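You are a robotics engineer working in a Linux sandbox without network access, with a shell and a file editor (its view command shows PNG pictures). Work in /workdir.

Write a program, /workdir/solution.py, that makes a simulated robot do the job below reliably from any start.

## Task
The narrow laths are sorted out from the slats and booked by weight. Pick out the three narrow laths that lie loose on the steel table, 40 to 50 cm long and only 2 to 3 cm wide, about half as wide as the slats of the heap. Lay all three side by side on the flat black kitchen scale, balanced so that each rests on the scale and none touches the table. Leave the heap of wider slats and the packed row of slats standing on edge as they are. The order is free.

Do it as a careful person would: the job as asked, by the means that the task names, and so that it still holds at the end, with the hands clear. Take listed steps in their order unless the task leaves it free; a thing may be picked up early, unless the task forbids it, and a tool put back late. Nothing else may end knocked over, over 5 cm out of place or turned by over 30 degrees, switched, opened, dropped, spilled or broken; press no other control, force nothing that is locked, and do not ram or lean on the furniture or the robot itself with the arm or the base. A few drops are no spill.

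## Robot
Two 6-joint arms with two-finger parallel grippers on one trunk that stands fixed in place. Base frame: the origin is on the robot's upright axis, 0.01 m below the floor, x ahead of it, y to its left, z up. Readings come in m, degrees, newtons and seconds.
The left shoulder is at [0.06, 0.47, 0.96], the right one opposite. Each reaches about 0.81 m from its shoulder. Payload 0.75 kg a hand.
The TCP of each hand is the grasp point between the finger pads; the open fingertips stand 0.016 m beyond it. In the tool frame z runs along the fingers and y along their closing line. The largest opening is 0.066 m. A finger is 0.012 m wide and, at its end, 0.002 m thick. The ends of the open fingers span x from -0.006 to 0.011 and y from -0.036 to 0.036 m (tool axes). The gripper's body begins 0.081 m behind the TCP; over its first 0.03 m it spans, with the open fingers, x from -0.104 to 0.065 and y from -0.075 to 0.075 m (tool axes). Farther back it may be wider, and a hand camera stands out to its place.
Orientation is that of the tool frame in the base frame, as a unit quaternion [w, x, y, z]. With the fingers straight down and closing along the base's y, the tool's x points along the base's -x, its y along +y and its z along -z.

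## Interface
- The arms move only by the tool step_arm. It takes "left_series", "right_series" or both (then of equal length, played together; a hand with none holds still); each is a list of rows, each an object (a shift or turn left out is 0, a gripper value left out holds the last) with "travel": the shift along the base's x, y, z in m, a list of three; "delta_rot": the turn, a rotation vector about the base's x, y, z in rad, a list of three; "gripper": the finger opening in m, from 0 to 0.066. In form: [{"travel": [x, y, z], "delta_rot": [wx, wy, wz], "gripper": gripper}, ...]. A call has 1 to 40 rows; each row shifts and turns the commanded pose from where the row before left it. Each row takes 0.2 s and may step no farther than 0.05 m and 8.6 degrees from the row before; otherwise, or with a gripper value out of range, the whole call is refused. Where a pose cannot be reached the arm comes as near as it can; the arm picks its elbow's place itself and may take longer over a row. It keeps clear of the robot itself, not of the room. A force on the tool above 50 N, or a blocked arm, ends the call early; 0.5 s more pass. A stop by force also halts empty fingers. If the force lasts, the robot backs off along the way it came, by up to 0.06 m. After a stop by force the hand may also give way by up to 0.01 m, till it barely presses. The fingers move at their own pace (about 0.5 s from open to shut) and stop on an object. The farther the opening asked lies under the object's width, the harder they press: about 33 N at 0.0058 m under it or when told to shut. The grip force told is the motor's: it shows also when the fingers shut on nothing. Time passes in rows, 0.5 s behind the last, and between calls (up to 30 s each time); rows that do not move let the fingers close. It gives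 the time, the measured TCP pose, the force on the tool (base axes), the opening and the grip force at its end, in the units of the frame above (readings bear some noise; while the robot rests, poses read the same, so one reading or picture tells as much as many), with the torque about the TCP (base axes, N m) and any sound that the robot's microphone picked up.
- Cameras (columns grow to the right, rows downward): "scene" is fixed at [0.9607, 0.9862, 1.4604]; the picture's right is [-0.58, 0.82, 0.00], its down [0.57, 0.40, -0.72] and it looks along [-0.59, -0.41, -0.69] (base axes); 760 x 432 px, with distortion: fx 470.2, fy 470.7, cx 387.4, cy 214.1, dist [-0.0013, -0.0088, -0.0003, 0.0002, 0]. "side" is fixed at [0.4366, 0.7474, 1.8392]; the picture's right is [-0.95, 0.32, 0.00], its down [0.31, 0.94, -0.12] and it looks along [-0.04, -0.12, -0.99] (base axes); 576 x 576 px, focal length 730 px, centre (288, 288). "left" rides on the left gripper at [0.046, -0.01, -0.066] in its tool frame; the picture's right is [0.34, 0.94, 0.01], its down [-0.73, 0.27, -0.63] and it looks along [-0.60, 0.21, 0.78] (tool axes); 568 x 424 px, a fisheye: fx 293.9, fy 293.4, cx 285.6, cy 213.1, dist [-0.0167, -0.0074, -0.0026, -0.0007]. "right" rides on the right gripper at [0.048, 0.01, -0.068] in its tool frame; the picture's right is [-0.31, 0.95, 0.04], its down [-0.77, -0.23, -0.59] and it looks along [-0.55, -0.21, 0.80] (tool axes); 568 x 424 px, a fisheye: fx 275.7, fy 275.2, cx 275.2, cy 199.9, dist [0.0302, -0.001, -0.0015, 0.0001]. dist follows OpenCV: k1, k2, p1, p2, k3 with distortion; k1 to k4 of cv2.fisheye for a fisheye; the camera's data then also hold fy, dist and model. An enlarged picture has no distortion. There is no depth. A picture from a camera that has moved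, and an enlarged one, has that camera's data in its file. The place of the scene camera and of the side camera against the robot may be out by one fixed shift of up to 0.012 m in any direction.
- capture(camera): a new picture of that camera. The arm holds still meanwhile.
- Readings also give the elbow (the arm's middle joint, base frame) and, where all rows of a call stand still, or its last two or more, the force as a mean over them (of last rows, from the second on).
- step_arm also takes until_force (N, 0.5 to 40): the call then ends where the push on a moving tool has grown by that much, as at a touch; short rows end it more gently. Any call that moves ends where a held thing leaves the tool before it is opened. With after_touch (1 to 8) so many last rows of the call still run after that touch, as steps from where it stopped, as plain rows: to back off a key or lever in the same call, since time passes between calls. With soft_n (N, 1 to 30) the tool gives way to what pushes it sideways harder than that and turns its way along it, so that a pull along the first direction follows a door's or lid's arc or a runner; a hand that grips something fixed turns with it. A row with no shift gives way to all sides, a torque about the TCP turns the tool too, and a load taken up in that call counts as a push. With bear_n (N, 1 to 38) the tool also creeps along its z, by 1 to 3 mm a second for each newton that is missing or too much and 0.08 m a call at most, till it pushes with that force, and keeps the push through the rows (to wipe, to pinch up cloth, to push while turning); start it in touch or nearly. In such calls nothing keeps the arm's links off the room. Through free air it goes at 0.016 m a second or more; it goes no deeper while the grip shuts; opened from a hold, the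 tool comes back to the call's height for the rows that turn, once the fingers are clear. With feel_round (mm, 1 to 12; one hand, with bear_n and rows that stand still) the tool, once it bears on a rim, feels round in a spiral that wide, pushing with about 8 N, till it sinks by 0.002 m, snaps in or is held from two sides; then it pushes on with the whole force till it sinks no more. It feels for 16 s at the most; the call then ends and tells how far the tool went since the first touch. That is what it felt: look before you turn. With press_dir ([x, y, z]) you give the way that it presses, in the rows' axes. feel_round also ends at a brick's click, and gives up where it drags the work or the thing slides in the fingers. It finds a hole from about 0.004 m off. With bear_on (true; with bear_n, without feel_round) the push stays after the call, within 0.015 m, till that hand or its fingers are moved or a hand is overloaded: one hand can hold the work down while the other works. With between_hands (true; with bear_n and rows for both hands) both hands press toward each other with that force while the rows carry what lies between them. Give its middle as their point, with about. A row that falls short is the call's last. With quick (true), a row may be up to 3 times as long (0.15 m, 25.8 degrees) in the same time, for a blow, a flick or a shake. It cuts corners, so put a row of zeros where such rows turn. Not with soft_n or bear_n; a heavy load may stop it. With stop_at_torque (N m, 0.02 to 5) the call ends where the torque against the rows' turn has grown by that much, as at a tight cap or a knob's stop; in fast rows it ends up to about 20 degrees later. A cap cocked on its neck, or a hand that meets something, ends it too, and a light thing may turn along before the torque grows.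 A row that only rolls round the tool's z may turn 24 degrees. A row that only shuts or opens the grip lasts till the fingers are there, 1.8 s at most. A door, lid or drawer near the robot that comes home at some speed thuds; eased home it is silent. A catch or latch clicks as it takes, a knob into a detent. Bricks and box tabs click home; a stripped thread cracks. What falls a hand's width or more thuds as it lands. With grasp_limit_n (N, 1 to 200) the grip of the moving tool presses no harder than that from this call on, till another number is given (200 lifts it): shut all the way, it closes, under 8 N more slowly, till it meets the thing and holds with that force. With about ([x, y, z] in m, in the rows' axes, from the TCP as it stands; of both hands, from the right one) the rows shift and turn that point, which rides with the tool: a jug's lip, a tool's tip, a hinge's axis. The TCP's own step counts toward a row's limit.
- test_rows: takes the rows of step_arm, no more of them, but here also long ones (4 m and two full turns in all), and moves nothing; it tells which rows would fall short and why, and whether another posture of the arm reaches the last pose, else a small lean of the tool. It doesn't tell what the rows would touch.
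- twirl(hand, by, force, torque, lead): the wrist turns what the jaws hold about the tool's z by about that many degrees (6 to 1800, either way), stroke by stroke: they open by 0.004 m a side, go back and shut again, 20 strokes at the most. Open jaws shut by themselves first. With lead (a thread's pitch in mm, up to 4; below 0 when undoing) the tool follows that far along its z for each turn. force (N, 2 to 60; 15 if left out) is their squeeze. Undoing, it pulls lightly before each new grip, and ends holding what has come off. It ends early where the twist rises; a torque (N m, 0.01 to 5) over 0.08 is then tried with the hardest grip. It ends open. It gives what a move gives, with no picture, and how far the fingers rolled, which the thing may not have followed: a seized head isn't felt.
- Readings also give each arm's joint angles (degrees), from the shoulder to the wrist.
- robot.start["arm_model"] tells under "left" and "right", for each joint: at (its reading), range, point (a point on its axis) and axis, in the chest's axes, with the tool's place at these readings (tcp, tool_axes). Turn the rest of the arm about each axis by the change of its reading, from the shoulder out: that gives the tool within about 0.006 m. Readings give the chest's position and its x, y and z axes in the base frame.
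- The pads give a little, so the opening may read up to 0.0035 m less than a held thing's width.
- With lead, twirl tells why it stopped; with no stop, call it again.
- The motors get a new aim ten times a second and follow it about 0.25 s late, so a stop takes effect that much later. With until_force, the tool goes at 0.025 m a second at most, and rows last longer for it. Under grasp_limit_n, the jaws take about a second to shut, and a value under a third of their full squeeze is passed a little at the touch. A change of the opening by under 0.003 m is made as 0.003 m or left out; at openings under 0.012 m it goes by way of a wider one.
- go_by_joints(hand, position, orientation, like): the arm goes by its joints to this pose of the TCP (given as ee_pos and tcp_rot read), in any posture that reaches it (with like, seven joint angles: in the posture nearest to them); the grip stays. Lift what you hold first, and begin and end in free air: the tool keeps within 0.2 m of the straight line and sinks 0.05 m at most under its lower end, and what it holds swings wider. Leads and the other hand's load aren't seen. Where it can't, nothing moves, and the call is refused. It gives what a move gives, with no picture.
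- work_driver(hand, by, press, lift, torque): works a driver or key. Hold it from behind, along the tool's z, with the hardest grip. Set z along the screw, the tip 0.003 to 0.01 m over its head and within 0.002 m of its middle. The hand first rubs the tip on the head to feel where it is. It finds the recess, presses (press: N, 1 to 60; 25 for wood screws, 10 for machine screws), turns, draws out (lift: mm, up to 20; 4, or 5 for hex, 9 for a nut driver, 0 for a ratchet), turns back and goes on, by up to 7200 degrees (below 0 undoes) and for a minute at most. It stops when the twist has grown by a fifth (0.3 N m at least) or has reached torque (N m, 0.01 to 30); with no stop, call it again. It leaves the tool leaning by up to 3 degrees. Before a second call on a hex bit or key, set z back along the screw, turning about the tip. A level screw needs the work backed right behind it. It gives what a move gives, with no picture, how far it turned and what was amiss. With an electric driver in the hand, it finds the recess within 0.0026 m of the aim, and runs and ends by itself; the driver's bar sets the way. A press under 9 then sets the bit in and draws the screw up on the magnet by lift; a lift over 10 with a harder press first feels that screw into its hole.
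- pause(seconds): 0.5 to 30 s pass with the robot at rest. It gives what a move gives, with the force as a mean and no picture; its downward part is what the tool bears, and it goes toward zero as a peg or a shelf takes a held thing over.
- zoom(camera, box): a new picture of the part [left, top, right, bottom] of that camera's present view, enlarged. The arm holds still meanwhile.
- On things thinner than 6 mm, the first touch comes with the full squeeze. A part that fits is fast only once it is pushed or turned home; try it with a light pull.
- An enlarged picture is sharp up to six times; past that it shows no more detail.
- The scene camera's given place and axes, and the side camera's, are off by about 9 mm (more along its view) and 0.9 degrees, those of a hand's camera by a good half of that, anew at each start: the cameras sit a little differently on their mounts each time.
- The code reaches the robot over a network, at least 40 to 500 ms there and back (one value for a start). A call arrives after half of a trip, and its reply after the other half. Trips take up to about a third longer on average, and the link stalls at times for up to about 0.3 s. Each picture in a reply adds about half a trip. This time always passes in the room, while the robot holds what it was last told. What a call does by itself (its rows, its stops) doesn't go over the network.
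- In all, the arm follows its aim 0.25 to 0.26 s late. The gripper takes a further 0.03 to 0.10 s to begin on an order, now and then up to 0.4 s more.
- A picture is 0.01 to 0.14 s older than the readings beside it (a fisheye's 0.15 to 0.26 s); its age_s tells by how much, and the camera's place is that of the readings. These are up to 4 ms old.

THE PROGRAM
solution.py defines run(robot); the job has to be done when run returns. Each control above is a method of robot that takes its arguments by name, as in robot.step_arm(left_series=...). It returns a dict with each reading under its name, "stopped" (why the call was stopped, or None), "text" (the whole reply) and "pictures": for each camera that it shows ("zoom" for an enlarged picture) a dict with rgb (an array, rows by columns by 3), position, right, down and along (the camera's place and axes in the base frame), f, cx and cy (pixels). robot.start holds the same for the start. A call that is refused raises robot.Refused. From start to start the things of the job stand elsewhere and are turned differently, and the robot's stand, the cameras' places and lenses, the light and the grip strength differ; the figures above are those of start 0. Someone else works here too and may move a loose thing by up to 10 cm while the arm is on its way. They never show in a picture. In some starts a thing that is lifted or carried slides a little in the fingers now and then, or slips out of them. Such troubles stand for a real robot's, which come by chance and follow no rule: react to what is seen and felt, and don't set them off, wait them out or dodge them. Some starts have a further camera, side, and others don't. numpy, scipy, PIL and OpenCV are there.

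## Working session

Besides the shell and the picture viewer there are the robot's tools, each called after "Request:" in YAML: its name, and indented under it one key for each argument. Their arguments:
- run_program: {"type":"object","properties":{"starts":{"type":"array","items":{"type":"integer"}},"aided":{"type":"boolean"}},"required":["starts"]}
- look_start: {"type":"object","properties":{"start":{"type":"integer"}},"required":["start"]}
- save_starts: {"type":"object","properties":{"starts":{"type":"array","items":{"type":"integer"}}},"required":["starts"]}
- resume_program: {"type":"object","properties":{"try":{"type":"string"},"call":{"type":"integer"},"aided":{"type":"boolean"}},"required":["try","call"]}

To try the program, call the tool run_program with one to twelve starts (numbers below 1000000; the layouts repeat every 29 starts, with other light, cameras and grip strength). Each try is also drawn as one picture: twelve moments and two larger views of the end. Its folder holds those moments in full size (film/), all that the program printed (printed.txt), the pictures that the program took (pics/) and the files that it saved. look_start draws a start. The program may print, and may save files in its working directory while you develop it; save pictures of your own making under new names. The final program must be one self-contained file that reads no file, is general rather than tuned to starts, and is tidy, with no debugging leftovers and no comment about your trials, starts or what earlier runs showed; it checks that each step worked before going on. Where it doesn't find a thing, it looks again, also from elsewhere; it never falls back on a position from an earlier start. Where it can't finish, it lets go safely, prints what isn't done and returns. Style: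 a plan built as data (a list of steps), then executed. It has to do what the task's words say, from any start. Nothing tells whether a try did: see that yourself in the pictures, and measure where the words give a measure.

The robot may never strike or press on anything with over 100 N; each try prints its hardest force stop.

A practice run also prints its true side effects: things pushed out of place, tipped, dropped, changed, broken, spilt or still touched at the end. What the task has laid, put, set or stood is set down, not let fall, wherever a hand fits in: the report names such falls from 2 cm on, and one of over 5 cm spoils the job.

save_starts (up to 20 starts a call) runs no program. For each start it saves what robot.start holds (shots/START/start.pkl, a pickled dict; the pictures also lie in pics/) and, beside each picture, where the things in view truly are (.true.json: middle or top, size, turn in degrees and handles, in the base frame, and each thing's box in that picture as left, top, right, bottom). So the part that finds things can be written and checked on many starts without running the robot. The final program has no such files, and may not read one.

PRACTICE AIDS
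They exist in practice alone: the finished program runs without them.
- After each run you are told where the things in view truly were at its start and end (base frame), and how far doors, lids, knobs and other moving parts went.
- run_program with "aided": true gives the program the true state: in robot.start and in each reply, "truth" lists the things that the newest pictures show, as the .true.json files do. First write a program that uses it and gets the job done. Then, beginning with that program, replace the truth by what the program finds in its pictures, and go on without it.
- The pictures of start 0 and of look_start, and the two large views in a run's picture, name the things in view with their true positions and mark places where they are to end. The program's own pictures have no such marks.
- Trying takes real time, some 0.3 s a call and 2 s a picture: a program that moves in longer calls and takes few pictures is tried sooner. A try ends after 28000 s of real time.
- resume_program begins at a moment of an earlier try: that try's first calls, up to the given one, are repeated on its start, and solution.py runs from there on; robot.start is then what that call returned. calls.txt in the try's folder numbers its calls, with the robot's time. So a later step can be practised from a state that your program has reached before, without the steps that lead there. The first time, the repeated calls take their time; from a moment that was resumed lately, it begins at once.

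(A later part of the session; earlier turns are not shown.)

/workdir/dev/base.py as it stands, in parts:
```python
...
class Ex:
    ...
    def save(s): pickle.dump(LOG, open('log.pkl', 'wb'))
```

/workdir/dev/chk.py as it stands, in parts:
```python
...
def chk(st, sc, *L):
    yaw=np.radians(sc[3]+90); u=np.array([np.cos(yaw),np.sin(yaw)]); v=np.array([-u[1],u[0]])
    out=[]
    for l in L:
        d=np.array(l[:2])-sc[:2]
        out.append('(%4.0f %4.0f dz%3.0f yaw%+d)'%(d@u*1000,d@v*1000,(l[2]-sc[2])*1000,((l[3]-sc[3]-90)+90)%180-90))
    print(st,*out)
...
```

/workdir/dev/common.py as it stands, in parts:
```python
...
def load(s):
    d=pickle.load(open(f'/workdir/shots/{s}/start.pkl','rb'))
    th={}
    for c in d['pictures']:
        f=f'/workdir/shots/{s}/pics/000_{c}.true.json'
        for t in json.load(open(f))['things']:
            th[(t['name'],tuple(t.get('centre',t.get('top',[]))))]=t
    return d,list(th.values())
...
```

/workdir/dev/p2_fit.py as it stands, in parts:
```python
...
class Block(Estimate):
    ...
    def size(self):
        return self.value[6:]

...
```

View /workdir/runs/019_start98/film.png

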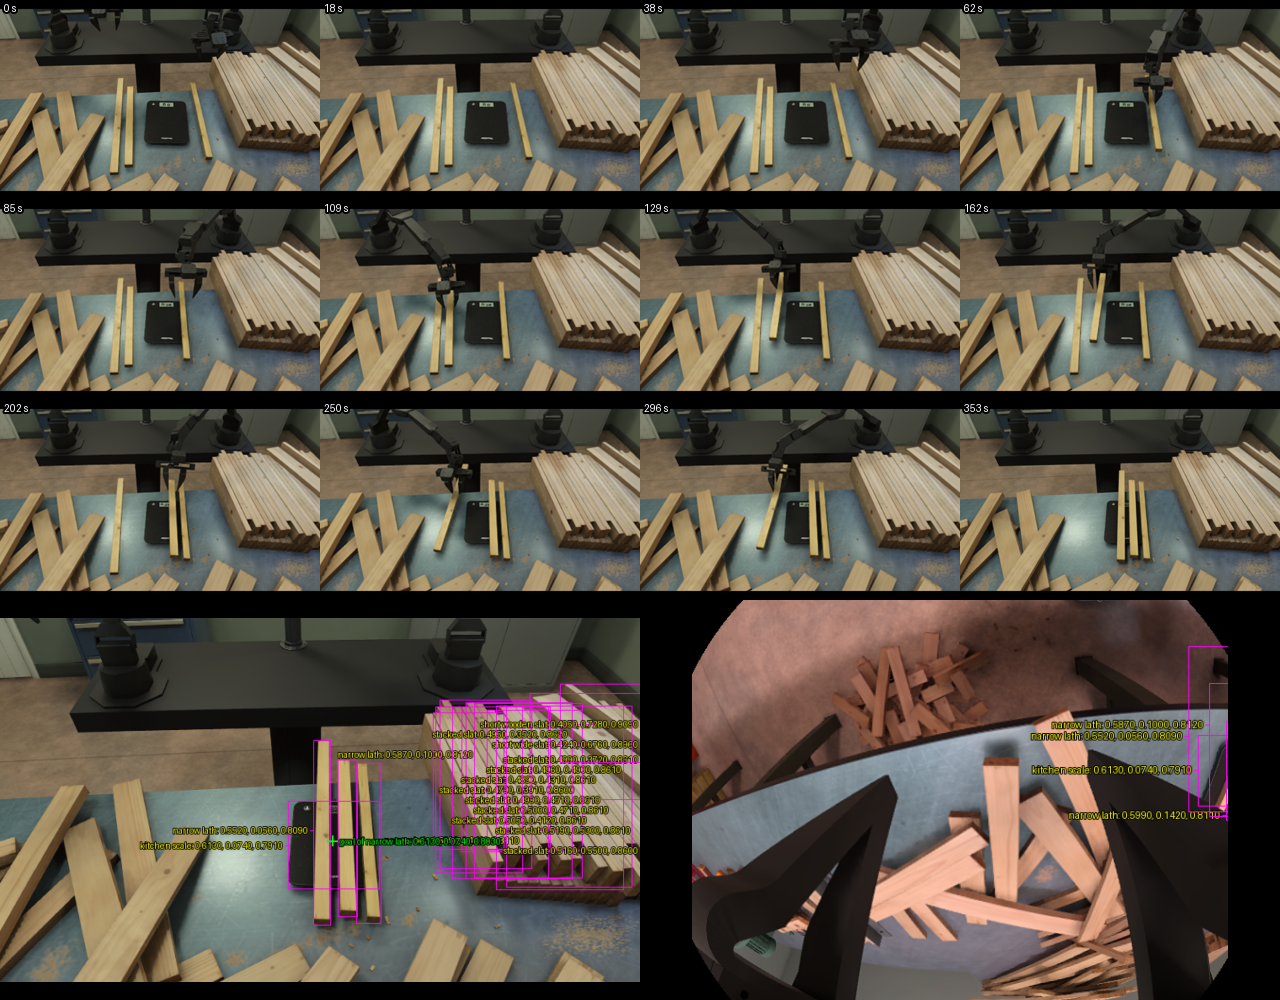

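Request:
run_program:
  starts: [102,103,104,105,106,107,108,109,110,111,112,113]

```text
start 102: the program ran to its end; ended at 233 s after 207 calls; force stops 0; side effects: none; picture: runs/020_start102/film.png
truly, at the start (base frame, m): narrow lath middle [0.598, 0.262, 0.8], turned -16.0 degrees; kitchen scale middle [0.613, 0.095, 0.798], turned -80.0 degrees; narrow lath middle [0.617, -0.035, 0.8], turned 6.0 degrees; narrow lath middle [0.588, -0.089, 0.798], turned 3.0 degrees; stacked slat middle [0.486, 0.385, 0.868], turned 3.0 degrees; stacked slat middle [0.512, 0.367, 0.867], turned 3.0 degrees; stacked slat middle [0.49, 0.405, 0.868], turned 3.0 degrees; stacked slat middle [0.469, 0.424, 0.867], turned 3.0 degrees; wood splinter middle [0.541, 0.21, 0.791], turned -106.0 degrees; kitchen scale tare button middle [0.538, 0.025, 0.808], slid to -0.0 (shut 0.0, open 0.002); stacked slat middle [0.514, 0.368, 0.815], turned 3.0 degrees; stacked slat middle [0.495, 0.445, 0.867], turned 3.0 degrees; stacked slat middle [0.478, 0.464, 0.868], turned 3.0 degrees; stacked slat middle [0.52, 0.387, 0.815], turned 3.0 degrees; stacked slat middle [0.508, 0.406, 0.815], turned 3.0 degrees; stacked slat middle [0.487, 0.425, 0.815], turned 3.0 degrees
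truly, at the end (base frame, m): narrow lath middle [0.579, 0.161, 0.818], turned 10.0 degrees; kitchen scale middle [0.613, 0.094, 0.798], turned -80.0 degrees; narrow lath middle [0.611, 0.118, 0.818], turned 10.0 degrees; narrow lath middle [0.56, 0.063, 0.816], turned 9.0 degrees; stacked slat middle [0.469, 0.424, 0.867], turned 3.0 degrees; stacked slat middle [0.478, 0.464, 0.868], turned 3.0 degrees; stacked slat middle [0.487, 0.484, 0.868], turned 3.0 degrees; stacked slat middle [0.488, 0.504, 0.868], turned 3.0 degrees; stacked slat middle [0.483, 0.523, 0.868], turned 3.0 degrees; stacked slat middle [0.495, 0.445, 0.867], turned 3.0 degrees; stacked slat middle [0.49, 0.405, 0.868], turned 3.0 degrees; stacked slat middle [0.486, 0.385, 0.868], turned 3.0 degrees; short wide slat middle [0.406, 0.707, 0.903], turned 16.0 degrees; stacked slat middle [0.505, 0.564, 0.867], turned 3.0 degrees; stacked slat middle [0.512, 0.367, 0.867], turned 3.0 degrees; stacked slat middle [0.519, 0.545, 0.867], turned 3.0 degrees
truly, parts that move: kitchen scale tare button slides from 0 (shut) to 2 (open) mm: -0 at the start, -0 to -0 on the way, -0 at the end
The three laths lie side by side on the scale.

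start 103: the simulator could not run this start; take another

start 104: the program ran to its end; ended at 236 s after 174 calls; force stops 0; side effects: none; picture: runs/020_start104/film.png
truly, at the start (base frame, m): narrow lath middle [0.563, 0.172, 0.799], turned -8.0 degrees; kitchen scale middle [0.569, 0.027, 0.798], turned -93.0 degrees; narrow lath middle [0.54, -0.1, 0.8], turned 3.0 degrees; narrow lath middle [0.516, -0.166, 0.797], turned -2.0 degrees; wood crumb middle [0.383, -0.006, 0.79], turned -93.0 degrees; stacked slat middle [0.481, 0.295, 0.867], turned -2.0 degrees; stacked slat middle [0.457, 0.315, 0.868], turned -2.0 degrees; wood splinter middle [0.506, 0.132, 0.79], turned -63.0 degrees; stacked slat middle [0.462, 0.334, 0.867], turned -2.0 degrees; kitchen scale tare button middle [0.481, -0.024, 0.808], slid to -0.0 (shut 0.0, open 0.002); stacked slat middle [0.444, 0.355, 0.867], turned -2.0 degrees; stacked slat middle [0.484, 0.295, 0.815], turned -2.0 degrees; stacked slat middle [0.491, 0.314, 0.815], turned -2.0 degrees; stacked slat middle [0.481, 0.334, 0.815], turned -2.0 degrees; stacked slat middle [0.471, 0.374, 0.867], turned -2.0 degrees; stacked slat middle [0.461, 0.355, 0.815], turned -2.0 degrees
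truly, at the end (base frame, m): narrow lath middle [0.553, 0.096, 0.817], turned -3.0 degrees; kitchen scale middle [0.569, 0.027, 0.798], turned -93.0 degrees; narrow lath middle [0.511, 0.051, 0.818], turned -3.0 degrees; narrow lath middle [0.509, 0.01, 0.815], turned -3.0 degrees; short wide slat middle [0.406, 0.643, 0.903], turned 11.0 degrees; stacked slat middle [0.467, 0.453, 0.867], turned -2.0 degrees; stacked slat middle [0.47, 0.434, 0.868], turned -2.0 degrees; stacked slat middle [0.457, 0.395, 0.867], turned -2.0 degrees; stacked slat middle [0.467, 0.414, 0.867], turned -2.0 degrees; short wooden slat middle [0.391, 0.696, 0.916], turned 11.0 degrees; stacked slat middle [0.444, 0.355, 0.867], turned -2.0 degrees; stacked slat middle [0.493, 0.491, 0.867], turned -2.0 degrees; stacked slat middle [0.477, 0.552, 0.867], turned -2.0 degrees; stacked slat middle [0.491, 0.512, 0.867], turned -2.0 degrees; stacked slat middle [0.471, 0.374, 0.867], turned -2.0 degrees; stacked slat middle [0.505, 0.471, 0.866], turned -2.0 degrees
truly, parts that move: kitchen scale tare button slides from 0 (shut) to 2 (open) mm: -0 at the start, -0 to -0 on the way, -0 at the end
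The three laths lie side by side on the scale.

start 105: the program ran to its end; ended at 258 s after 247 calls; force stops 0; side effects: none; picture: runs/020_start105/film.png
truly, at the start (base frame, m): narrow lath middle [0.556, 0.248, 0.796], turned 21.0 degrees; kitchen scale middle [0.599, 0.099, 0.794], turned -82.0 degrees; narrow lath middle [0.572, -0.04, 0.796], turned 3.0 degrees; narrow lath middle [0.556, -0.1, 0.794], turned 3.0 degrees; wood crumb middle [0.445, 0.079, 0.787], turned -22.0 degrees; wood crumb middle [0.438, 0.04, 0.787], turned -48.0 degrees; wood splinter middle [0.521, 0.186, 0.787], turned -80.0 degrees; stacked slat middle [0.484, 0.357, 0.863], turned 3.0 degrees; stacked slat middle [0.459, 0.375, 0.864], turned 3.0 degrees; kitchen scale tare button middle [0.522, 0.032, 0.804], slid to -0.0 (shut 0.0, open 0.002); stacked slat middle [0.462, 0.394, 0.864], turned 3.0 degrees; stacked slat middle [0.487, 0.357, 0.811], turned 3.0 degrees; stacked slat middle [0.442, 0.413, 0.863], turned 3.0 degrees; stacked slat middle [0.492, 0.376, 0.811], turned 3.0 degrees; stacked slat middle [0.481, 0.395, 0.811], turned 3.0 degrees; stacked slat middle [0.468, 0.435, 0.863], turned 3.0 degrees
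truly, at the end (base frame, m): narrow lath middle [0.57, 0.165, 0.814], turned 8.0 degrees; kitchen scale middle [0.599, 0.099, 0.794], turned -82.0 degrees; narrow lath middle [0.594, 0.126, 0.814], turned 8.0 degrees; narrow lath middle [0.582, 0.077, 0.812], turned 8.0 degrees; stacked slat middle [0.452, 0.454, 0.864], turned 3.0 degrees; stacked slat middle [0.442, 0.413, 0.863], turned 3.0 degrees; stacked slat middle [0.46, 0.474, 0.864], turned 3.0 degrees; stacked slat middle [0.457, 0.513, 0.864], turned 3.0 degrees; stacked slat middle [0.461, 0.494, 0.864], turned 3.0 degrees; stacked slat middle [0.468, 0.435, 0.863], turned 3.0 degrees; stacked slat middle [0.462, 0.394, 0.864], turned 3.0 degrees; stacked slat middle [0.459, 0.375, 0.864], turned 3.0 degrees; stacked slat middle [0.48, 0.553, 0.863], turned 3.0 degrees; stacked slat middle [0.476, 0.573, 0.863], turned 3.0 degrees; stacked slat middle [0.493, 0.534, 0.863], turned 3.0 degrees; stacked slat middle [0.459, 0.612, 0.863], turned 3.0 degrees
truly, parts that move: kitchen scale tare button slides from 0 (shut) to 2 (open) mm: -0 at the start, -0 to -0 on the way, -0 at the end
The three laths lie side by side on the scale.

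start 106: the program ran to its end; ended at 159 s after 155 calls; force stops 0; side effects: none; picture: runs/020_start106/film.png
truly, at the start (base frame, m): narrow lath middle [0.65, -0.359, 0.8], turned -51.0 degrees; kitchen scale middle [0.573, -0.486, 0.798], turned -127.0 degrees; narrow lath middle [0.484, -0.574, 0.801], turned -44.0 degrees; narrow lath middle [0.414, -0.608, 0.798], turned 141.0 degrees; wood crumb middle [0.443, -0.432, 0.791], turned -56.0 degrees; kitchen scale tare button middle [0.471, -0.479, 0.808], slid to -0.0 (shut 0.0, open 0.002); wood splinter middle [0.552, -0.339, 0.791], turned -115.0 degrees; stacked slat middle [0.661, -0.178, 0.869], turned -38.0 degrees; stacked slat middle [0.674, -0.138, 0.867], turned -38.0 degrees; stacked slat middle [0.676, -0.166, 0.868], turned -38.0 degrees; stacked slat middle [0.668, -0.208, 0.867], turned -38.0 degrees; stacked slat middle [0.707, -0.114, 0.868], turned -38.0 degrees; stacked slat middle [0.687, -0.149, 0.815], turned -38.0 degrees; stacked slat middle [0.67, -0.21, 0.815], turned -38.0 degrees; stacked slat middle [0.707, -0.139, 0.868], turned -38.0 degrees; stacked slat middle [0.691, -0.177, 0.815], turned -38.0 degrees
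truly, at the end (base frame, m): narrow lath middle [0.615, -0.431, 0.818], turned -37.0 degrees; kitchen scale middle [0.573, -0.486, 0.798], turned -127.0 degrees; narrow lath middle [0.581, -0.457, 0.819], turned -38.0 degrees; narrow lath middle [0.52, -0.466, 0.816], turned 144.0 degrees; kitchen scale tare button middle [0.471, -0.479, 0.808], slid to -0.0 (shut 0.0, open 0.002); wood crumb middle [0.443, -0.432, 0.791], turned -56.0 degrees
truly, parts that move: kitchen scale tare button slides from 0 (shut) to 2 (open) mm: -0 at the start, -0 to -0 on the way, -0 at the end
The three laths lie side by side on the scale.

start 107: the program ran to its end; ended at 298 s after 211 calls; force stops 0; side effects: none; picture: runs/020_start107/film.png
truly, at the start (base frame, m): narrow lath middle [0.575, 0.25, 0.798], turned -9.0 degrees; kitchen scale middle [0.611, 0.083, 0.796], turned -83.0 degrees; narrow lath middle [0.597, -0.038, 0.798], turned 5.0 degrees; narrow lath middle [0.579, -0.101, 0.796], turned 5.0 degrees; short wooden slat middle [0.357, 0.74, 0.914], turned 18.0 degrees; short wide slat middle [0.378, 0.69, 0.901], turned 18.0 degrees; stacked slat middle [0.444, 0.704, 0.865], turned 5.0 degrees; stacked slat middle [0.448, 0.723, 0.865], turned 5.0 degrees; stacked slat middle [0.429, 0.819, 0.865], turned 5.0 degrees; stacked slat middle [0.445, 0.801, 0.865], turned 5.0 degrees; stacked slat middle [0.453, 0.782, 0.865], turned 5.0 degrees; stacked slat middle [0.466, 0.745, 0.865], turned 5.0 degrees; stacked slat middle [0.467, 0.765, 0.865], turned 5.0 degrees; stacked slat middle [0.44, 0.839, 0.865], turned 5.0 degrees; stacked slat middle [0.476, 0.687, 0.865], turned 5.0 degrees; stacked slat middle [0.459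, 0.647, 0.865], turned 5.0 degrees
truly, at the end (base frame, m): narrow lath middle [0.592, 0.149, 0.816], turned 7.0 degrees; kitchen scale middle [0.611, 0.083, 0.796], turned -83.0 degrees; narrow lath middle [0.606, 0.108, 0.816], turned 8.0 degrees; narrow lath middle [0.554, 0.054, 0.814], turned 7.0 degrees; stacked slat middle [0.456, 0.449, 0.866], turned 5.0 degrees; stacked slat middle [0.448, 0.408, 0.865], turned 5.0 degrees; stacked slat middle [0.46, 0.508, 0.866], turned 5.0 degrees; stacked slat middle [0.465, 0.469, 0.866], turned 5.0 degrees; stacked slat middle [0.465, 0.489, 0.866], turned 5.0 degrees; stacked slat middle [0.473, 0.43, 0.865], turned 5.0 degrees; stacked slat middle [0.469, 0.39, 0.866], turned 5.0 degrees; short wide slat middle [0.378, 0.69, 0.901], turned 18.0 degrees; stacked slat middle [0.466, 0.37, 0.866], turned 5.0 degrees; stacked slat middle [0.481, 0.549, 0.865], turned 5.0 degrees; stacked slat middle [0.477, 0.569, 0.865], turned 5.0 degrees; stacked slat middle [0.495, 0.53, 0.865], turned 5.0 degrees
truly, parts that move: kitchen scale tare button slides from 0 (shut) to 2 (open) mm: -0 at the start, -0 to -0 on the way, -0 at the end
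The three laths lie side by side on the scale.

start 108: the program ran to its end; ended at 210 s after 161 calls; force stops 0; side effects: none; picture: runs/020_start108/film.png
truly, at the start (base frame, m): narrow lath middle [0.596, 0.197, 0.794], turned 8.0 degrees; kitchen scale middle [0.617, 0.06, 0.792], turned -78.0 degrees; narrow lath middle [0.559, -0.087, 0.794], turned 0.0 degrees; narrow lath middle [0.565, -0.137, 0.792], turned 0.0 degrees; short wooden slat middle [0.419, 0.721, 0.91], turned 13.0 degrees; short wide slat middle [0.436, 0.668, 0.897], turned 13.0 degrees; stacked slat middle [0.502, 0.677, 0.861], turned 0.0 degrees; stacked slat middle [0.498, 0.793, 0.861], turned 0.0 degrees; stacked slat middle [0.508, 0.696, 0.861], turned 0.0 degrees; stacked slat middle [0.512, 0.773, 0.861], turned 0.0 degrees; stacked slat middle [0.519, 0.754, 0.861], turned 0.0 degrees; stacked slat middle [0.528, 0.716, 0.861], turned 0.0 degrees; stacked slat middle [0.51, 0.812, 0.861], turned 0.0 degrees; stacked slat middle [0.531, 0.735, 0.861], turned 0.0 degrees; stacked slat middle [0.509, 0.832, 0.861], turned 0.0 degrees; stacked slat middle [0.512, 0.618, 0.861], turned 0.0 degrees
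truly, at the end (base frame, m): narrow lath middle [0.584, 0.12, 0.812], turned 12.0 degrees; kitchen scale middle [0.617, 0.06, 0.792], turned -78.0 degrees; narrow lath middle [0.553, 0.068, 0.812], turned 12.0 degrees; narrow lath middle [0.562, 0.027, 0.81], turned 12.0 degrees; short wide slat middle [0.436, 0.668, 0.897], turned 13.0 degrees; stacked slat middle [0.492, 0.421, 0.861], turned 0.0 degrees; stacked slat middle [0.48, 0.382, 0.861], turned 0.0 degrees; stacked slat middle [0.501, 0.48, 0.862], turned 0.0 degrees; stacked slat middle [0.504, 0.461, 0.862], turned 0.0 degrees; stacked slat middle [0.502, 0.441, 0.862], turned 0.0 degrees; stacked slat middle [0.507, 0.402, 0.861], turned 0.0 degrees; stacked slat middle [0.499, 0.362, 0.861], turned 0.0 degrees; short wooden slat middle [0.419, 0.721, 0.91], turned 13.0 degrees; stacked slat middle [0.495, 0.342, 0.862], turned 0.0 degrees; stacked slat middle [0.526, 0.519, 0.861], turned 0.0 degrees; stacked slat middle [0.523, 0.539, 0.861], turned 0.0 degrees
truly, parts that move: kitchen scale tare button slides from 0 (shut) to 2 (open) mm: -0 at the start, -0 to -0 on the way, -0 at the end
The three laths lie side by side on the scale.

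start 109: the program ran to its end; ended at 376 s after 248 calls; force stops 0; side effects: none; picture: runs/020_start109/film.png
truly, at the start (base frame, m): narrow lath middle [0.574, 0.177, 0.791], turned 0.0 degrees; kitchen scale middle [0.619, 0.031, 0.789], turned -100.0 degrees; narrow lath middle [0.586, -0.102, 0.791], turned 0.0 degrees; narrow lath middle [0.569, -0.164, 0.789], turned 1.0 degrees; stacked slat middle [0.509, 0.295, 0.858], turned 1.0 degrees; stacked slat middle [0.484, 0.314, 0.859], turned 1.0 degrees; wood splinter middle [0.51, 0.122, 0.781], turned -58.0 degrees; stacked slat middle [0.488, 0.333, 0.858], turned 1.0 degrees; stacked slat middle [0.469, 0.353, 0.858], turned 1.0 degrees; wood crumb middle [0.448, 0.018, 0.781], turned -87.0 degrees; wood crumb middle [0.463, 0.021, 0.781], turned -43.0 degrees; stacked slat middle [0.512, 0.295, 0.806], turned 1.0 degrees; stacked slat middle [0.495, 0.373, 0.858], turned 1.0 degrees; stacked slat middle [0.507, 0.333, 0.806], turned 1.0 degrees; kitchen scale tare button middle [0.525, -0.008, 0.799], slid to -0.0 (shut 0.0, open 0.002); stacked slat middle [0.486, 0.353, 0.806], turned 1.0 degrees
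truly, at the end (base frame, m): narrow lath middle [0.632, 0.11, 0.809], turned -10.0 degrees; kitchen scale middle [0.64, 0.041, 0.789], turned -100.0 degrees; narrow lath middle [0.614, 0.071, 0.809], turned -10.0 degrees; narrow lath middle [0.578, 0.029, 0.807], turned -10.0 degrees; stacked slat middle [0.486, 0.452, 0.859], turned 1.0 degrees; stacked slat middle [0.49, 0.433, 0.859], turned 1.0 degrees; stacked slat middle [0.479, 0.393, 0.858], turned 1.0 degrees; stacked slat middle [0.489, 0.413, 0.859], turned 1.0 degrees; stacked slat middle [0.469, 0.353, 0.858], turned 1.0 degrees; stacked slat middle [0.51, 0.491, 0.858], turned 1.0 degrees; stacked slat middle [0.495, 0.373, 0.858], turned 1.0 degrees; stacked slat middle [0.523, 0.472, 0.858], turned 1.0 degrees; stacked slat middle [0.488, 0.333, 0.858], turned 1.0 degrees; stacked slat middle [0.484, 0.314, 0.859], turned 1.0 degrees; stacked slat middle [0.509, 0.295, 0.858], turned 1.0 degrees; stacked slat middle [0.486, 0.353, 0.806], turned 1.0 degrees
truly, parts that move: kitchen scale tare button slides from 0 (shut) to 2 (open) mm: -0 at the start, -0 to -0 on the way, -0 at the end
The three laths lie side by side on the scale.

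start 110: the program ran to its end; ended at 251 s after 204 calls; force stops 0; side effects: none; picture: runs/020_start110/film.png
truly, at the start (base frame, m): narrow lath middle [0.576, 0.305, 0.785], turned 17.0 degrees; kitchen scale middle [0.599, 0.148, 0.783], turned -81.0 degrees; narrow lath middle [0.569, 0.012, 0.785], turned -3.0 degrees; narrow lath middle [0.54, -0.043, 0.783], turned 0.0 degrees; wood crumb middle [0.427, 0.148, 0.776], turned -132.0 degrees; wood splinter middle [0.492, 0.233, 0.776], turned -98.0 degrees; stacked slat middle [0.494, 0.418, 0.852], turned 0.0 degrees; stacked slat middle [0.469, 0.437, 0.853], turned 0.0 degrees; stacked slat middle [0.474, 0.456, 0.853], turned 0.0 degrees; kitchen scale tare button middle [0.522, 0.081, 0.793], slid to -0.0 (shut 0.0, open 0.002); stacked slat middle [0.455, 0.476, 0.852], turned 0.0 degrees; stacked slat middle [0.496, 0.418, 0.8], turned 0.0 degrees; stacked slat middle [0.503, 0.437, 0.8], turned 0.0 degrees; stacked slat middle [0.482, 0.496, 0.852], turned 0.0 degrees; stacked slat middle [0.492, 0.456, 0.8], turned 0.0 degrees; stacked slat middle [0.467, 0.516, 0.853], turned 0.0 degrees
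truly, at the end (base frame, m): narrow lath middle [0.568, 0.214, 0.803], turned 8.0 degrees; kitchen scale middle [0.599, 0.148, 0.783], turned -81.0 degrees; narrow lath middle [0.596, 0.172, 0.803], turned 9.0 degrees; narrow lath middle [0.583, 0.124, 0.801], turned 9.0 degrees; stacked slat middle [0.455, 0.476, 0.852], turned 0.0 degrees; stacked slat middle [0.469, 0.437, 0.853], turned 0.0 degrees; stacked slat middle [0.474, 0.456, 0.853], turned 0.0 degrees; stacked slat middle [0.467, 0.516, 0.853], turned 0.0 degrees; stacked slat middle [0.482, 0.496, 0.852], turned 0.0 degrees; stacked slat middle [0.477, 0.536, 0.853], turned 0.0 degrees; stacked slat middle [0.479, 0.556, 0.853], turned 0.0 degrees; stacked slat middle [0.494, 0.418, 0.852], turned 0.0 degrees; stacked slat middle [0.476, 0.575, 0.853], turned 0.0 degrees; stacked slat middle [0.5, 0.614, 0.852], turned 0.0 degrees; stacked slat middle [0.513, 0.594, 0.852], turned 0.0 degrees; stacked slat middle [0.472, 0.476, 0.8], turned 0.0 degrees
truly, parts that move: kitchen scale tare button slides from 0 (shut) to 2 (open) mm: -0 at the start, -0 to -0 on the way, -0 at the end
The three laths lie side by side on the scale.

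start 111: the program ran to its end; ended at 284 s after 233 calls; force stops 0; side effects: none; picture: runs/020_start111/film.png
truly, at the start (base frame, m): narrow lath middle [0.585, 0.267, 0.797], turned 20.0 degrees; kitchen scale middle [0.599, 0.125, 0.795], turned -76.0 degrees; narrow lath middle [0.591, -0.029, 0.798], turned 4.0 degrees; narrow lath middle [0.562, -0.078, 0.795], turned 2.0 degrees; wood crumb middle [0.415, 0.139, 0.788], turned -118.0 degrees; stacked slat middle [0.47, 0.398, 0.866], turned 2.0 degrees; stacked slat middle [0.495, 0.38, 0.864], turned 2.0 degrees; stacked slat middle [0.473, 0.417, 0.865], turned 2.0 degrees; stacked slat middle [0.453, 0.437, 0.864], turned 2.0 degrees; wood crumb middle [0.458, 0.083, 0.788], turned -76.0 degrees; wood splinter middle [0.532, 0.201, 0.788], turned -68.0 degrees; stacked slat middle [0.498, 0.38, 0.812], turned 2.0 degrees; stacked slat middle [0.503, 0.399, 0.812], turned 2.0 degrees; stacked slat middle [0.48, 0.458, 0.865], turned 2.0 degrees; stacked slat middle [0.492, 0.418, 0.812], turned 2.0 degrees; stacked slat middle [0.471, 0.437, 0.812], turned 2.0 degrees
truly, at the end (base frame, m): narrow lath middle [0.566, 0.16, 0.815], turned 13.0 degrees; kitchen scale middle [0.614, 0.098, 0.795], turned -76.0 degrees; narrow lath middle [0.606, 0.123, 0.816], turned 13.0 degrees; narrow lath middle [0.56, 0.062, 0.813], turned 14.0 degrees; stacked slat middle [0.453, 0.437, 0.864], turned 2.0 degrees; stacked slat middle [0.463, 0.477, 0.865], turned 2.0 degrees; stacked slat middle [0.472, 0.497, 0.865], turned 2.0 degrees; stacked slat middle [0.473, 0.417, 0.865], turned 2.0 degrees; stacked slat middle [0.48, 0.458, 0.865], turned 2.0 degrees; stacked slat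 middle [0.474, 0.517, 0.865], turned 2.0 degrees; stacked slat middle [0.47, 0.398, 0.866], turned 2.0 degrees; stacked slat middle [0.47, 0.536, 0.865], turned 2.0 degrees; stacked slat middle [0.495, 0.38, 0.864], turned 2.0 degrees; stacked slat middle [0.492, 0.576, 0.865], turned 2.0 degrees; stacked slat middle [0.506, 0.557, 0.864], turned 2.0 degrees; stacked slat middle [0.489, 0.596, 0.864], turned 2.0 degrees
truly, parts that move: kitchen scale tare button slides from 0 (shut) to 2 (open) mm: -0 at the start, -0 to -0 on the way, -0 at the end
Setback at hover: the place is no longer free
The three laths lie side by side on the scale.

start 112: the program ran to its end; ended at 191 s after 156 calls; force stops 0; side effects: none; picture: runs/020_start112/film.png
truly, at the start (base frame, m): narrow lath middle [0.563, 0.402, 0.793], turned -5.0 degrees; kitchen scale middle [0.583, 0.245, 0.79], turned -102.0 degrees; narrow lath middle [0.547, 0.115, 0.792], turned -2.0 degrees; narrow lath middle [0.508, 0.059, 0.79], turned -6.0 degrees; wood crumb middle [0.42, 0.247, 0.783], turned -70.0 degrees; wood crumb middle [0.443, 0.253, 0.783], turned -108.0 degrees; wood splinter middle [0.479, 0.349, 0.783], turned -77.0 degrees; kitchen scale tare button middle [0.488, 0.21, 0.8], slid to -0.0 (shut 0.0, open 0.002); stacked slat middle [0.505, 0.521, 0.859], turned -6.0 degrees; stacked slat middle [0.483, 0.543, 0.86], turned -6.0 degrees; stacked slat middle [0.489, 0.562, 0.86], turned -6.0 degrees; stacked slat middle [0.472, 0.583, 0.859], turned -6.0 degrees; stacked slat middle [0.507, 0.521, 0.807], turned -6.0 degrees; wood crumb middle [0.523, 0.166, 0.783], turned -118.0 degrees; stacked slat middle [0.516, 0.54, 0.807], turned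 -6.0 degrees; wooden slat middle [0.563, -0.126, 0.801], turned 13.0 degrees
truly, at the end (base frame, m): narrow lath middle [0.578, 0.317, 0.81], turned -12.0 degrees; kitchen scale middle [0.583, 0.245, 0.79], turned -102.0 degrees; narrow lath middle [0.558, 0.276, 0.81], turned -13.0 degrees; narrow lath middle [0.519, 0.238, 0.808], turned -13.0 degrees; stacked slat middle [0.483, 0.543, 0.86], turned -6.0 degrees; stacked slat middle [0.472, 0.583, 0.859], turned -6.0 degrees; stacked slat middle [0.489, 0.562, 0.86], turned -6.0 degrees; stacked slat middle [0.505, 0.521, 0.859], turned -6.0 degrees; stacked slat middle [0.501, 0.601, 0.859], turned -6.0 degrees; stacked slat middle [0.487, 0.622, 0.86], turned -6.0 degrees; stacked slat middle [0.499, 0.641, 0.86], turned -6.0 degrees; stacked slat middle [0.503, 0.66, 0.86], turned -6.0 degrees; stacked slat middle [0.507, 0.521, 0.807], turned -6.0 degrees; stacked slat middle [0.489, 0.582, 0.807], turned -6.0 degrees; stacked slat middle [0.507, 0.56, 0.807], turned -6.0 degrees; stacked slat middle [0.516, 0.54, 0.807], turned -6.0 degrees
truly, parts that move: kitchen scale tare button slides from 0 (shut) to 2 (open) mm: -0 at the start, -0 to -0 on the way, -0 at the end
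The three laths lie side by side on the scale.

start 113: the program ran to its end; ended at 222 s after 163 calls; force stops 0; side effects: none; picture: runs/020_start113/film.png
truly, at the start (base frame, m): narrow lath middle [0.585, 0.21, 0.793], turned 21.0 degrees; kitchen scale middle [0.627, 0.043, 0.792], turned -81.0 degrees; narrow lath middle [0.629, -0.078, 0.794], turned 7.0 degrees; narrow lath middle [0.605, -0.141, 0.791], turned 7.0 degrees; short wooden slat middle [0.353, 0.692, 0.91], turned 20.0 degrees; short wide slat middle [0.377, 0.642, 0.897], turned 20.0 degrees; stacked slat middle [0.423, 0.774, 0.861], turned 7.0 degrees; stacked slat middle [0.439, 0.756, 0.861], turned 7.0 degrees; stacked slat middle [0.448, 0.738, 0.861], turned 7.0 degrees; stacked slat middle [0.445, 0.679, 0.861], turned 7.0 degrees; stacked slat middle [0.433, 0.794, 0.861], turned 7.0 degrees; stacked slat middle [0.441, 0.659, 0.861], turned 7.0 degrees; stacked slat middle [0.463, 0.72, 0.861], turned 7.0 degrees; stacked slat middle [0.463, 0.701, 0.861], turned 7.0 degrees; stacked slat middle [0.429, 0.814, 0.861], turned 7.0 degrees; stacked slat middle [0.474, 0.643, 0.861], turned 7.0 degrees
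truly, at the end (base frame, m): narrow lath middle [0.596, 0.109, 0.811], turned 9.0 degrees; kitchen scale middle [0.627, 0.043, 0.792], turned -81.0 degrees; narrow lath middle [0.565, 0.057, 0.812], turned 10.0 degrees; narrow lath middle [0.572, 0.011, 0.809], turned 9.0 degrees; short wide slat middle [0.377, 0.642, 0.897], turned 20.0 degrees; stacked slat middle [0.465, 0.464, 0.861], turned 7.0 degrees; short wooden slat middle [0.353, 0.692, 0.91], turned 20.0 degrees; stacked slat middle [0.47, 0.445, 0.862], turned 7.0 degrees; stacked slat middle [0.463, 0.404, 0.861], turned 7.0 degrees; stacked slat middle [0.471, 0.425, 0.861], turned 7.0 degrees; stacked slat middle [0.46, 0.563, 0.861], turned 7.0 degrees; stacked slat middle [0.456, 0.364, 0.861], turned 7.0 degrees; stacked slat middle [0.484, 0.506, 0.861], turned 7.0 degrees; stacked slat middle [0.479, 0.525, 0.861], turned 7.0 degrees; stacked slat middle [0.481, 0.387, 0.861], turned 7.0 degrees; stacked slat middle [0.499, 0.487, 0.86], turned 7.0 degrees
truly, parts that move: kitchen scale tare button slides from 0 (shut) to 2 (open) mm: -0 at the start, -0 to -0 on the way, -0 at the end
The three laths lie side by side on the scale.
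```

```bash
cd /workdir; python - <<'EOF'
import sys; sys.path.insert(0,'dev')
from chk import chk
chk(102,(.613,.094,.798,-80),(.579,.161,.818,10),(.611,.118,.818,10),(.56,.063,.816,9))
chk(104,(.569,.027,.798,-93),(.553,.096,.817,-3),(.511,.051,.818,-3),(.509,.01,.815,-3))
chk(105,(.599,.099,.794,-82),(.57,.165,.814,8),(.594,.126,.814,8),(.582,.077,.812,8))
chk(106,(.573,-.486,.798,-127),(.615,-.431,.818,-37),(.581,-.457,.819,-38),(.52,-.466,.816,144))
chk(107,(.611,.083,.796,-83),(.592,.149,.816,7),(.606,.108,.816,8),(.554,.054,.814,7))
chk(108,(.617,.06,.792,-78),(.584,.12,.812,12),(.553,.068,.812,12),(.562,.027,.81,12))
chk(109,(.64,.041,.789,-100),(.632,.11,.809,-10),(.614,.071,.809,-10),(.578,.029,.807,-10))
chk(110,(.599,.148,.783,-81),(.568,.214,.803,8),(.596,.172,.803,9),(.583,.124,.801,9))
chk(111,(.614,.098,.795,-76),(.566,.16,.815,13),(.606,.123,.816,13),(.56,.062,.813,14))
chk(112,(.583,.245,.79,-102),(.578,.317,.81,-12),(.558,.276,.81,-13),(.519,.238,.808,-13))
chk(113,(.627,.043,.792,-81),(.596,.109,.811,9),(.565,.057,.812,10),(.572,.011,.809,9))
EOF
ls runs/020_start109/pics | grep png | head -40; head -50 runs/020_start109/calls.txt | cut -c1-110
```

```text
102 ( -22   72 dz 20 yaw+0) (   2   24 dz 20 yaw+0) ( -58  -21 dz 18 yaw-1)
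104 ( -20   68 dz 19 yaw+0) ( -59   21 dz 20 yaw+0) ( -59  -20 dz 17 yaw+0)
105 ( -20   69 dz 20 yaw+0) (  -1   27 dz 20 yaw+0) ( -20  -19 dz 18 yaw+0)
106 (   0   69 dz 20 yaw+0) ( -11   28 dz 21 yaw-1) ( -54  -16 dz 18 yaw+1)
107 ( -11   68 dz 20 yaw+0) (  -2   25 dz 20 yaw+1) ( -60  -22 dz 18 yaw+0)
108 ( -20   66 dz 20 yaw+0) ( -61   21 dz 20 yaw+0) ( -61  -21 dz 18 yaw+0)
109 ( -20   67 dz 20 yaw+0) ( -31   25 dz 20 yaw+0) ( -59  -23 dz 18 yaw+0)
110 ( -20   70 dz 20 yaw-1) (   1   24 dz 20 yaw+0) ( -20  -21 dz 18 yaw+0)
111 ( -32   72 dz 20 yaw-1) (  -2   26 dz 21 yaw-1) ( -61  -22 dz 18 yaw+0)
112 ( -20   69 dz 20 yaw+0) ( -31   25 dz 20 yaw-1) ( -61  -20 dz 18 yaw-1)
113 ( -20   70 dz 19 yaw+0) ( -59   24 dz 20 yaw+1) ( -59  -23 dz 17 yaw+0)
000_left.png
000_right.png
000_scene.png
000_side.png
001_scene.png
002_side.png
009_left.png
012_left.png
018_right.png
021_right.png
024_zoom.png
025_zoom.png
030_left.png
031_zoom.png
032_zoom.png
036_left.png
037_zoom.png
038_zoom.png
048_left.png
049_zoom.png
050_zoom.png
056_left.png
057_zoom.png
058_zoom.png
071_left.png
072_zoom.png
073_zoom.png
082_right.png
083_zoom.png
084_zoom.png
088_right.png
089_zoom.png
090_zoom.png
099_right.png
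101_zoom.png
102_zoom.png
108_right.png
109_zoom.png
110_zoom.png
122_right.png
1 0.3 s capture
2 1.0 s capture
3 6.1 s step_arm
4 7.8 s step_arm
5 9.8 s step_arm
6 11.2 s pause
7 11.6 s capture
8 14.2 s step_arm
9 15.7 s pause
10 16.1 s capture
11 20.2 s step_arm
12 24.1 s step_arm
13 25.6 s pause
14 26.2 s capture
15 28.4 s step_arm
16 29.9 s pause
17 30.3 s capture
18 34.4 s step_arm
19 34.8 s zoom
20 35.4 s zoom
21 44.8 s step_arm
22 46.6 s step_arm
23 48.1 s pause
24 48.5 s capture
25 49.4 s zoom
26 50.1 s zoom
27 52.3 s step_arm
28 53.7 s pause
29 54.2 s capture
30 54.9 s zoom
31 55.5 s zoom
32 57.4 s step_arm
33 59.1 s step_arm
34 60.7 s step_arm
35 62.9 s step_arm
36 64.4 s step_arm
37 65.8 s pause
38 66.2 s capture
39 67.0 s zoom
40 67.6 s zoom
41 70.1 s step_arm
42 71.6 s step_arm
43 73.3 s step_arm
44 74.8 s pause
45 75.2 s capture
46 75.9 s zoom
47 76.5 s zoom
48 78.5 s step_arm
49 80.1 s step_arm
50 81.3 s step_arm
```

```bash
cd /workdir; python - <<'EOF'
from PIL import Image, ImageDraw
import glob
rows=[]
for st in (109,111):
    fs=sorted(glob.glob(f'runs/020_start{st}/film/*.png'))[:6]
    ims=[]
    for f in fs:
        im=Image.open(f).convert('RGB'); w,h=im.size
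        im=im.crop((int(w*.3),int(h*.1),int(w*.75),h)).resize((300,340))
        d=ImageDraw.Draw(im); d.text((3,3),f'{st} '+f.split('/')[-1],fill='yellow')
        for x in range(0,300,50): d.line((x,0,x,340),fill=(255,0,0))
        ims.append(im)
    rows.append(ims)
W=Image.new('RGB',(1800,680))
for r,ims in enumerate(rows):
    for c,im in enumerate(ims): W.paste(im,(c*300,r*340))
W.save('dev/v.png')
EOF
```

```text
(no output)
```

View /workdir/dev/v.png

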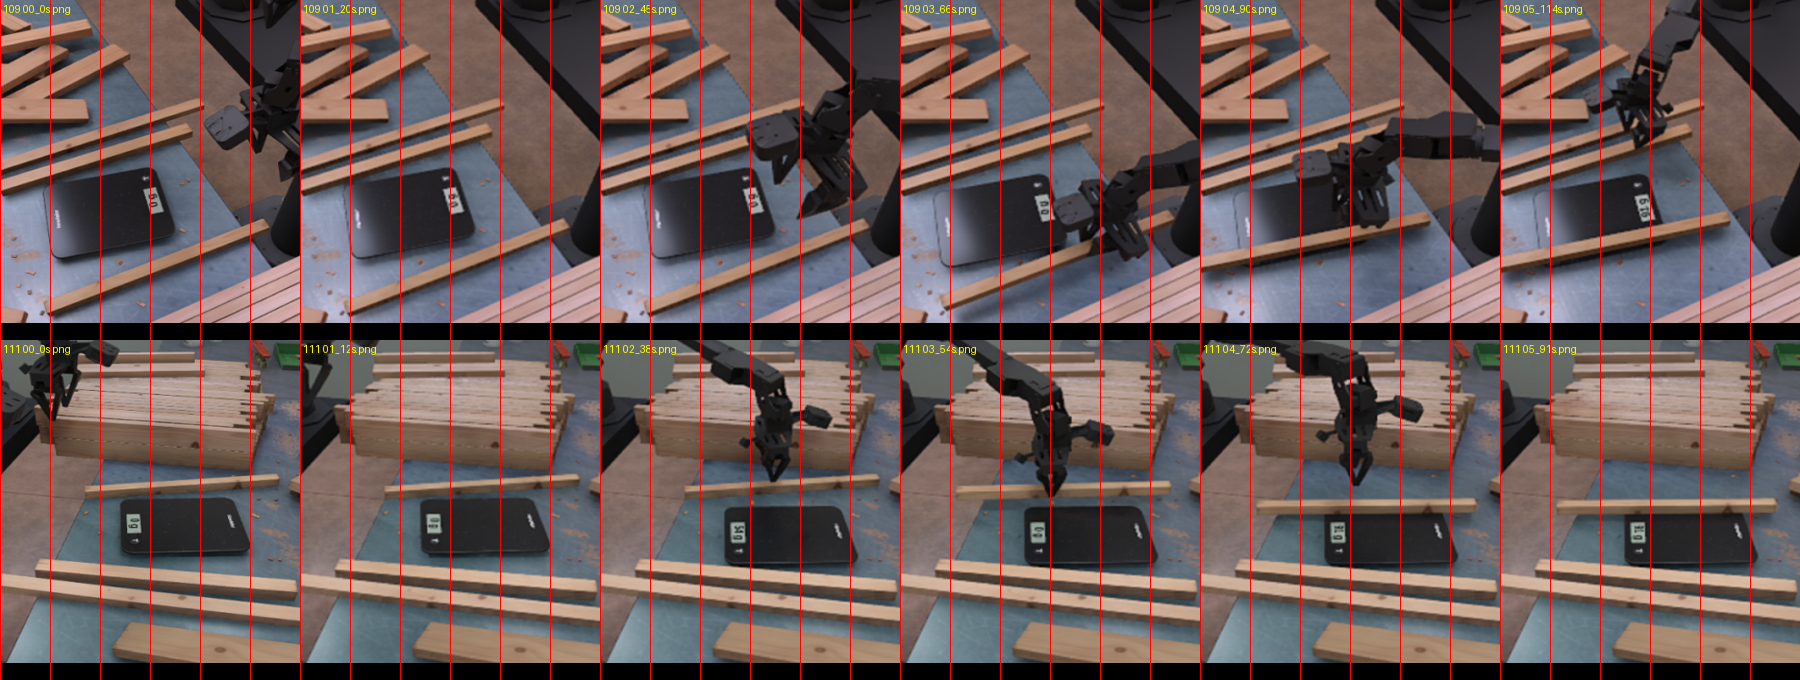

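```bash
cd /workdir; python - <<'EOF'
from PIL import Image, ImageDraw
import glob, json
fs=[f'runs/020_start109/pics/{n}_zoom.png' for n in ('024','031','037')]
W=Image.new('RGB',(1800,480))
for c,f in enumerate(fs):
    im=Image.open(f).convert('RGB'); j=json.load(open(f[:-4]+'.json')); print(im.size,{k:j[k] for k in j if k in('f','cx','cy','along')})
    im=im.resize((600,int(600*im.size[1]/im.size[0])))
    d=ImageDraw.Draw(im); d.text((3,3),f.split('/')[-1],fill='yellow')
    W.paste(im,(c*600,0))
W.save('dev/v.png')
EOF
```

```text
(760, 434) {'along': [-0.2586, -0.5541, -0.7912], 'f': 746.2, 'cx': 450.1, 'cy': 128.3}
(760, 434) {'along': [-0.2586, -0.5541, -0.7912], 'f': 767.7, 'cx': 462.7, 'cy': 119.1}
(760, 434) {'along': [-0.2586, -0.5541, -0.7912], 'f': 765.3, 'cx': 462.4, 'cy': 120.1}
```

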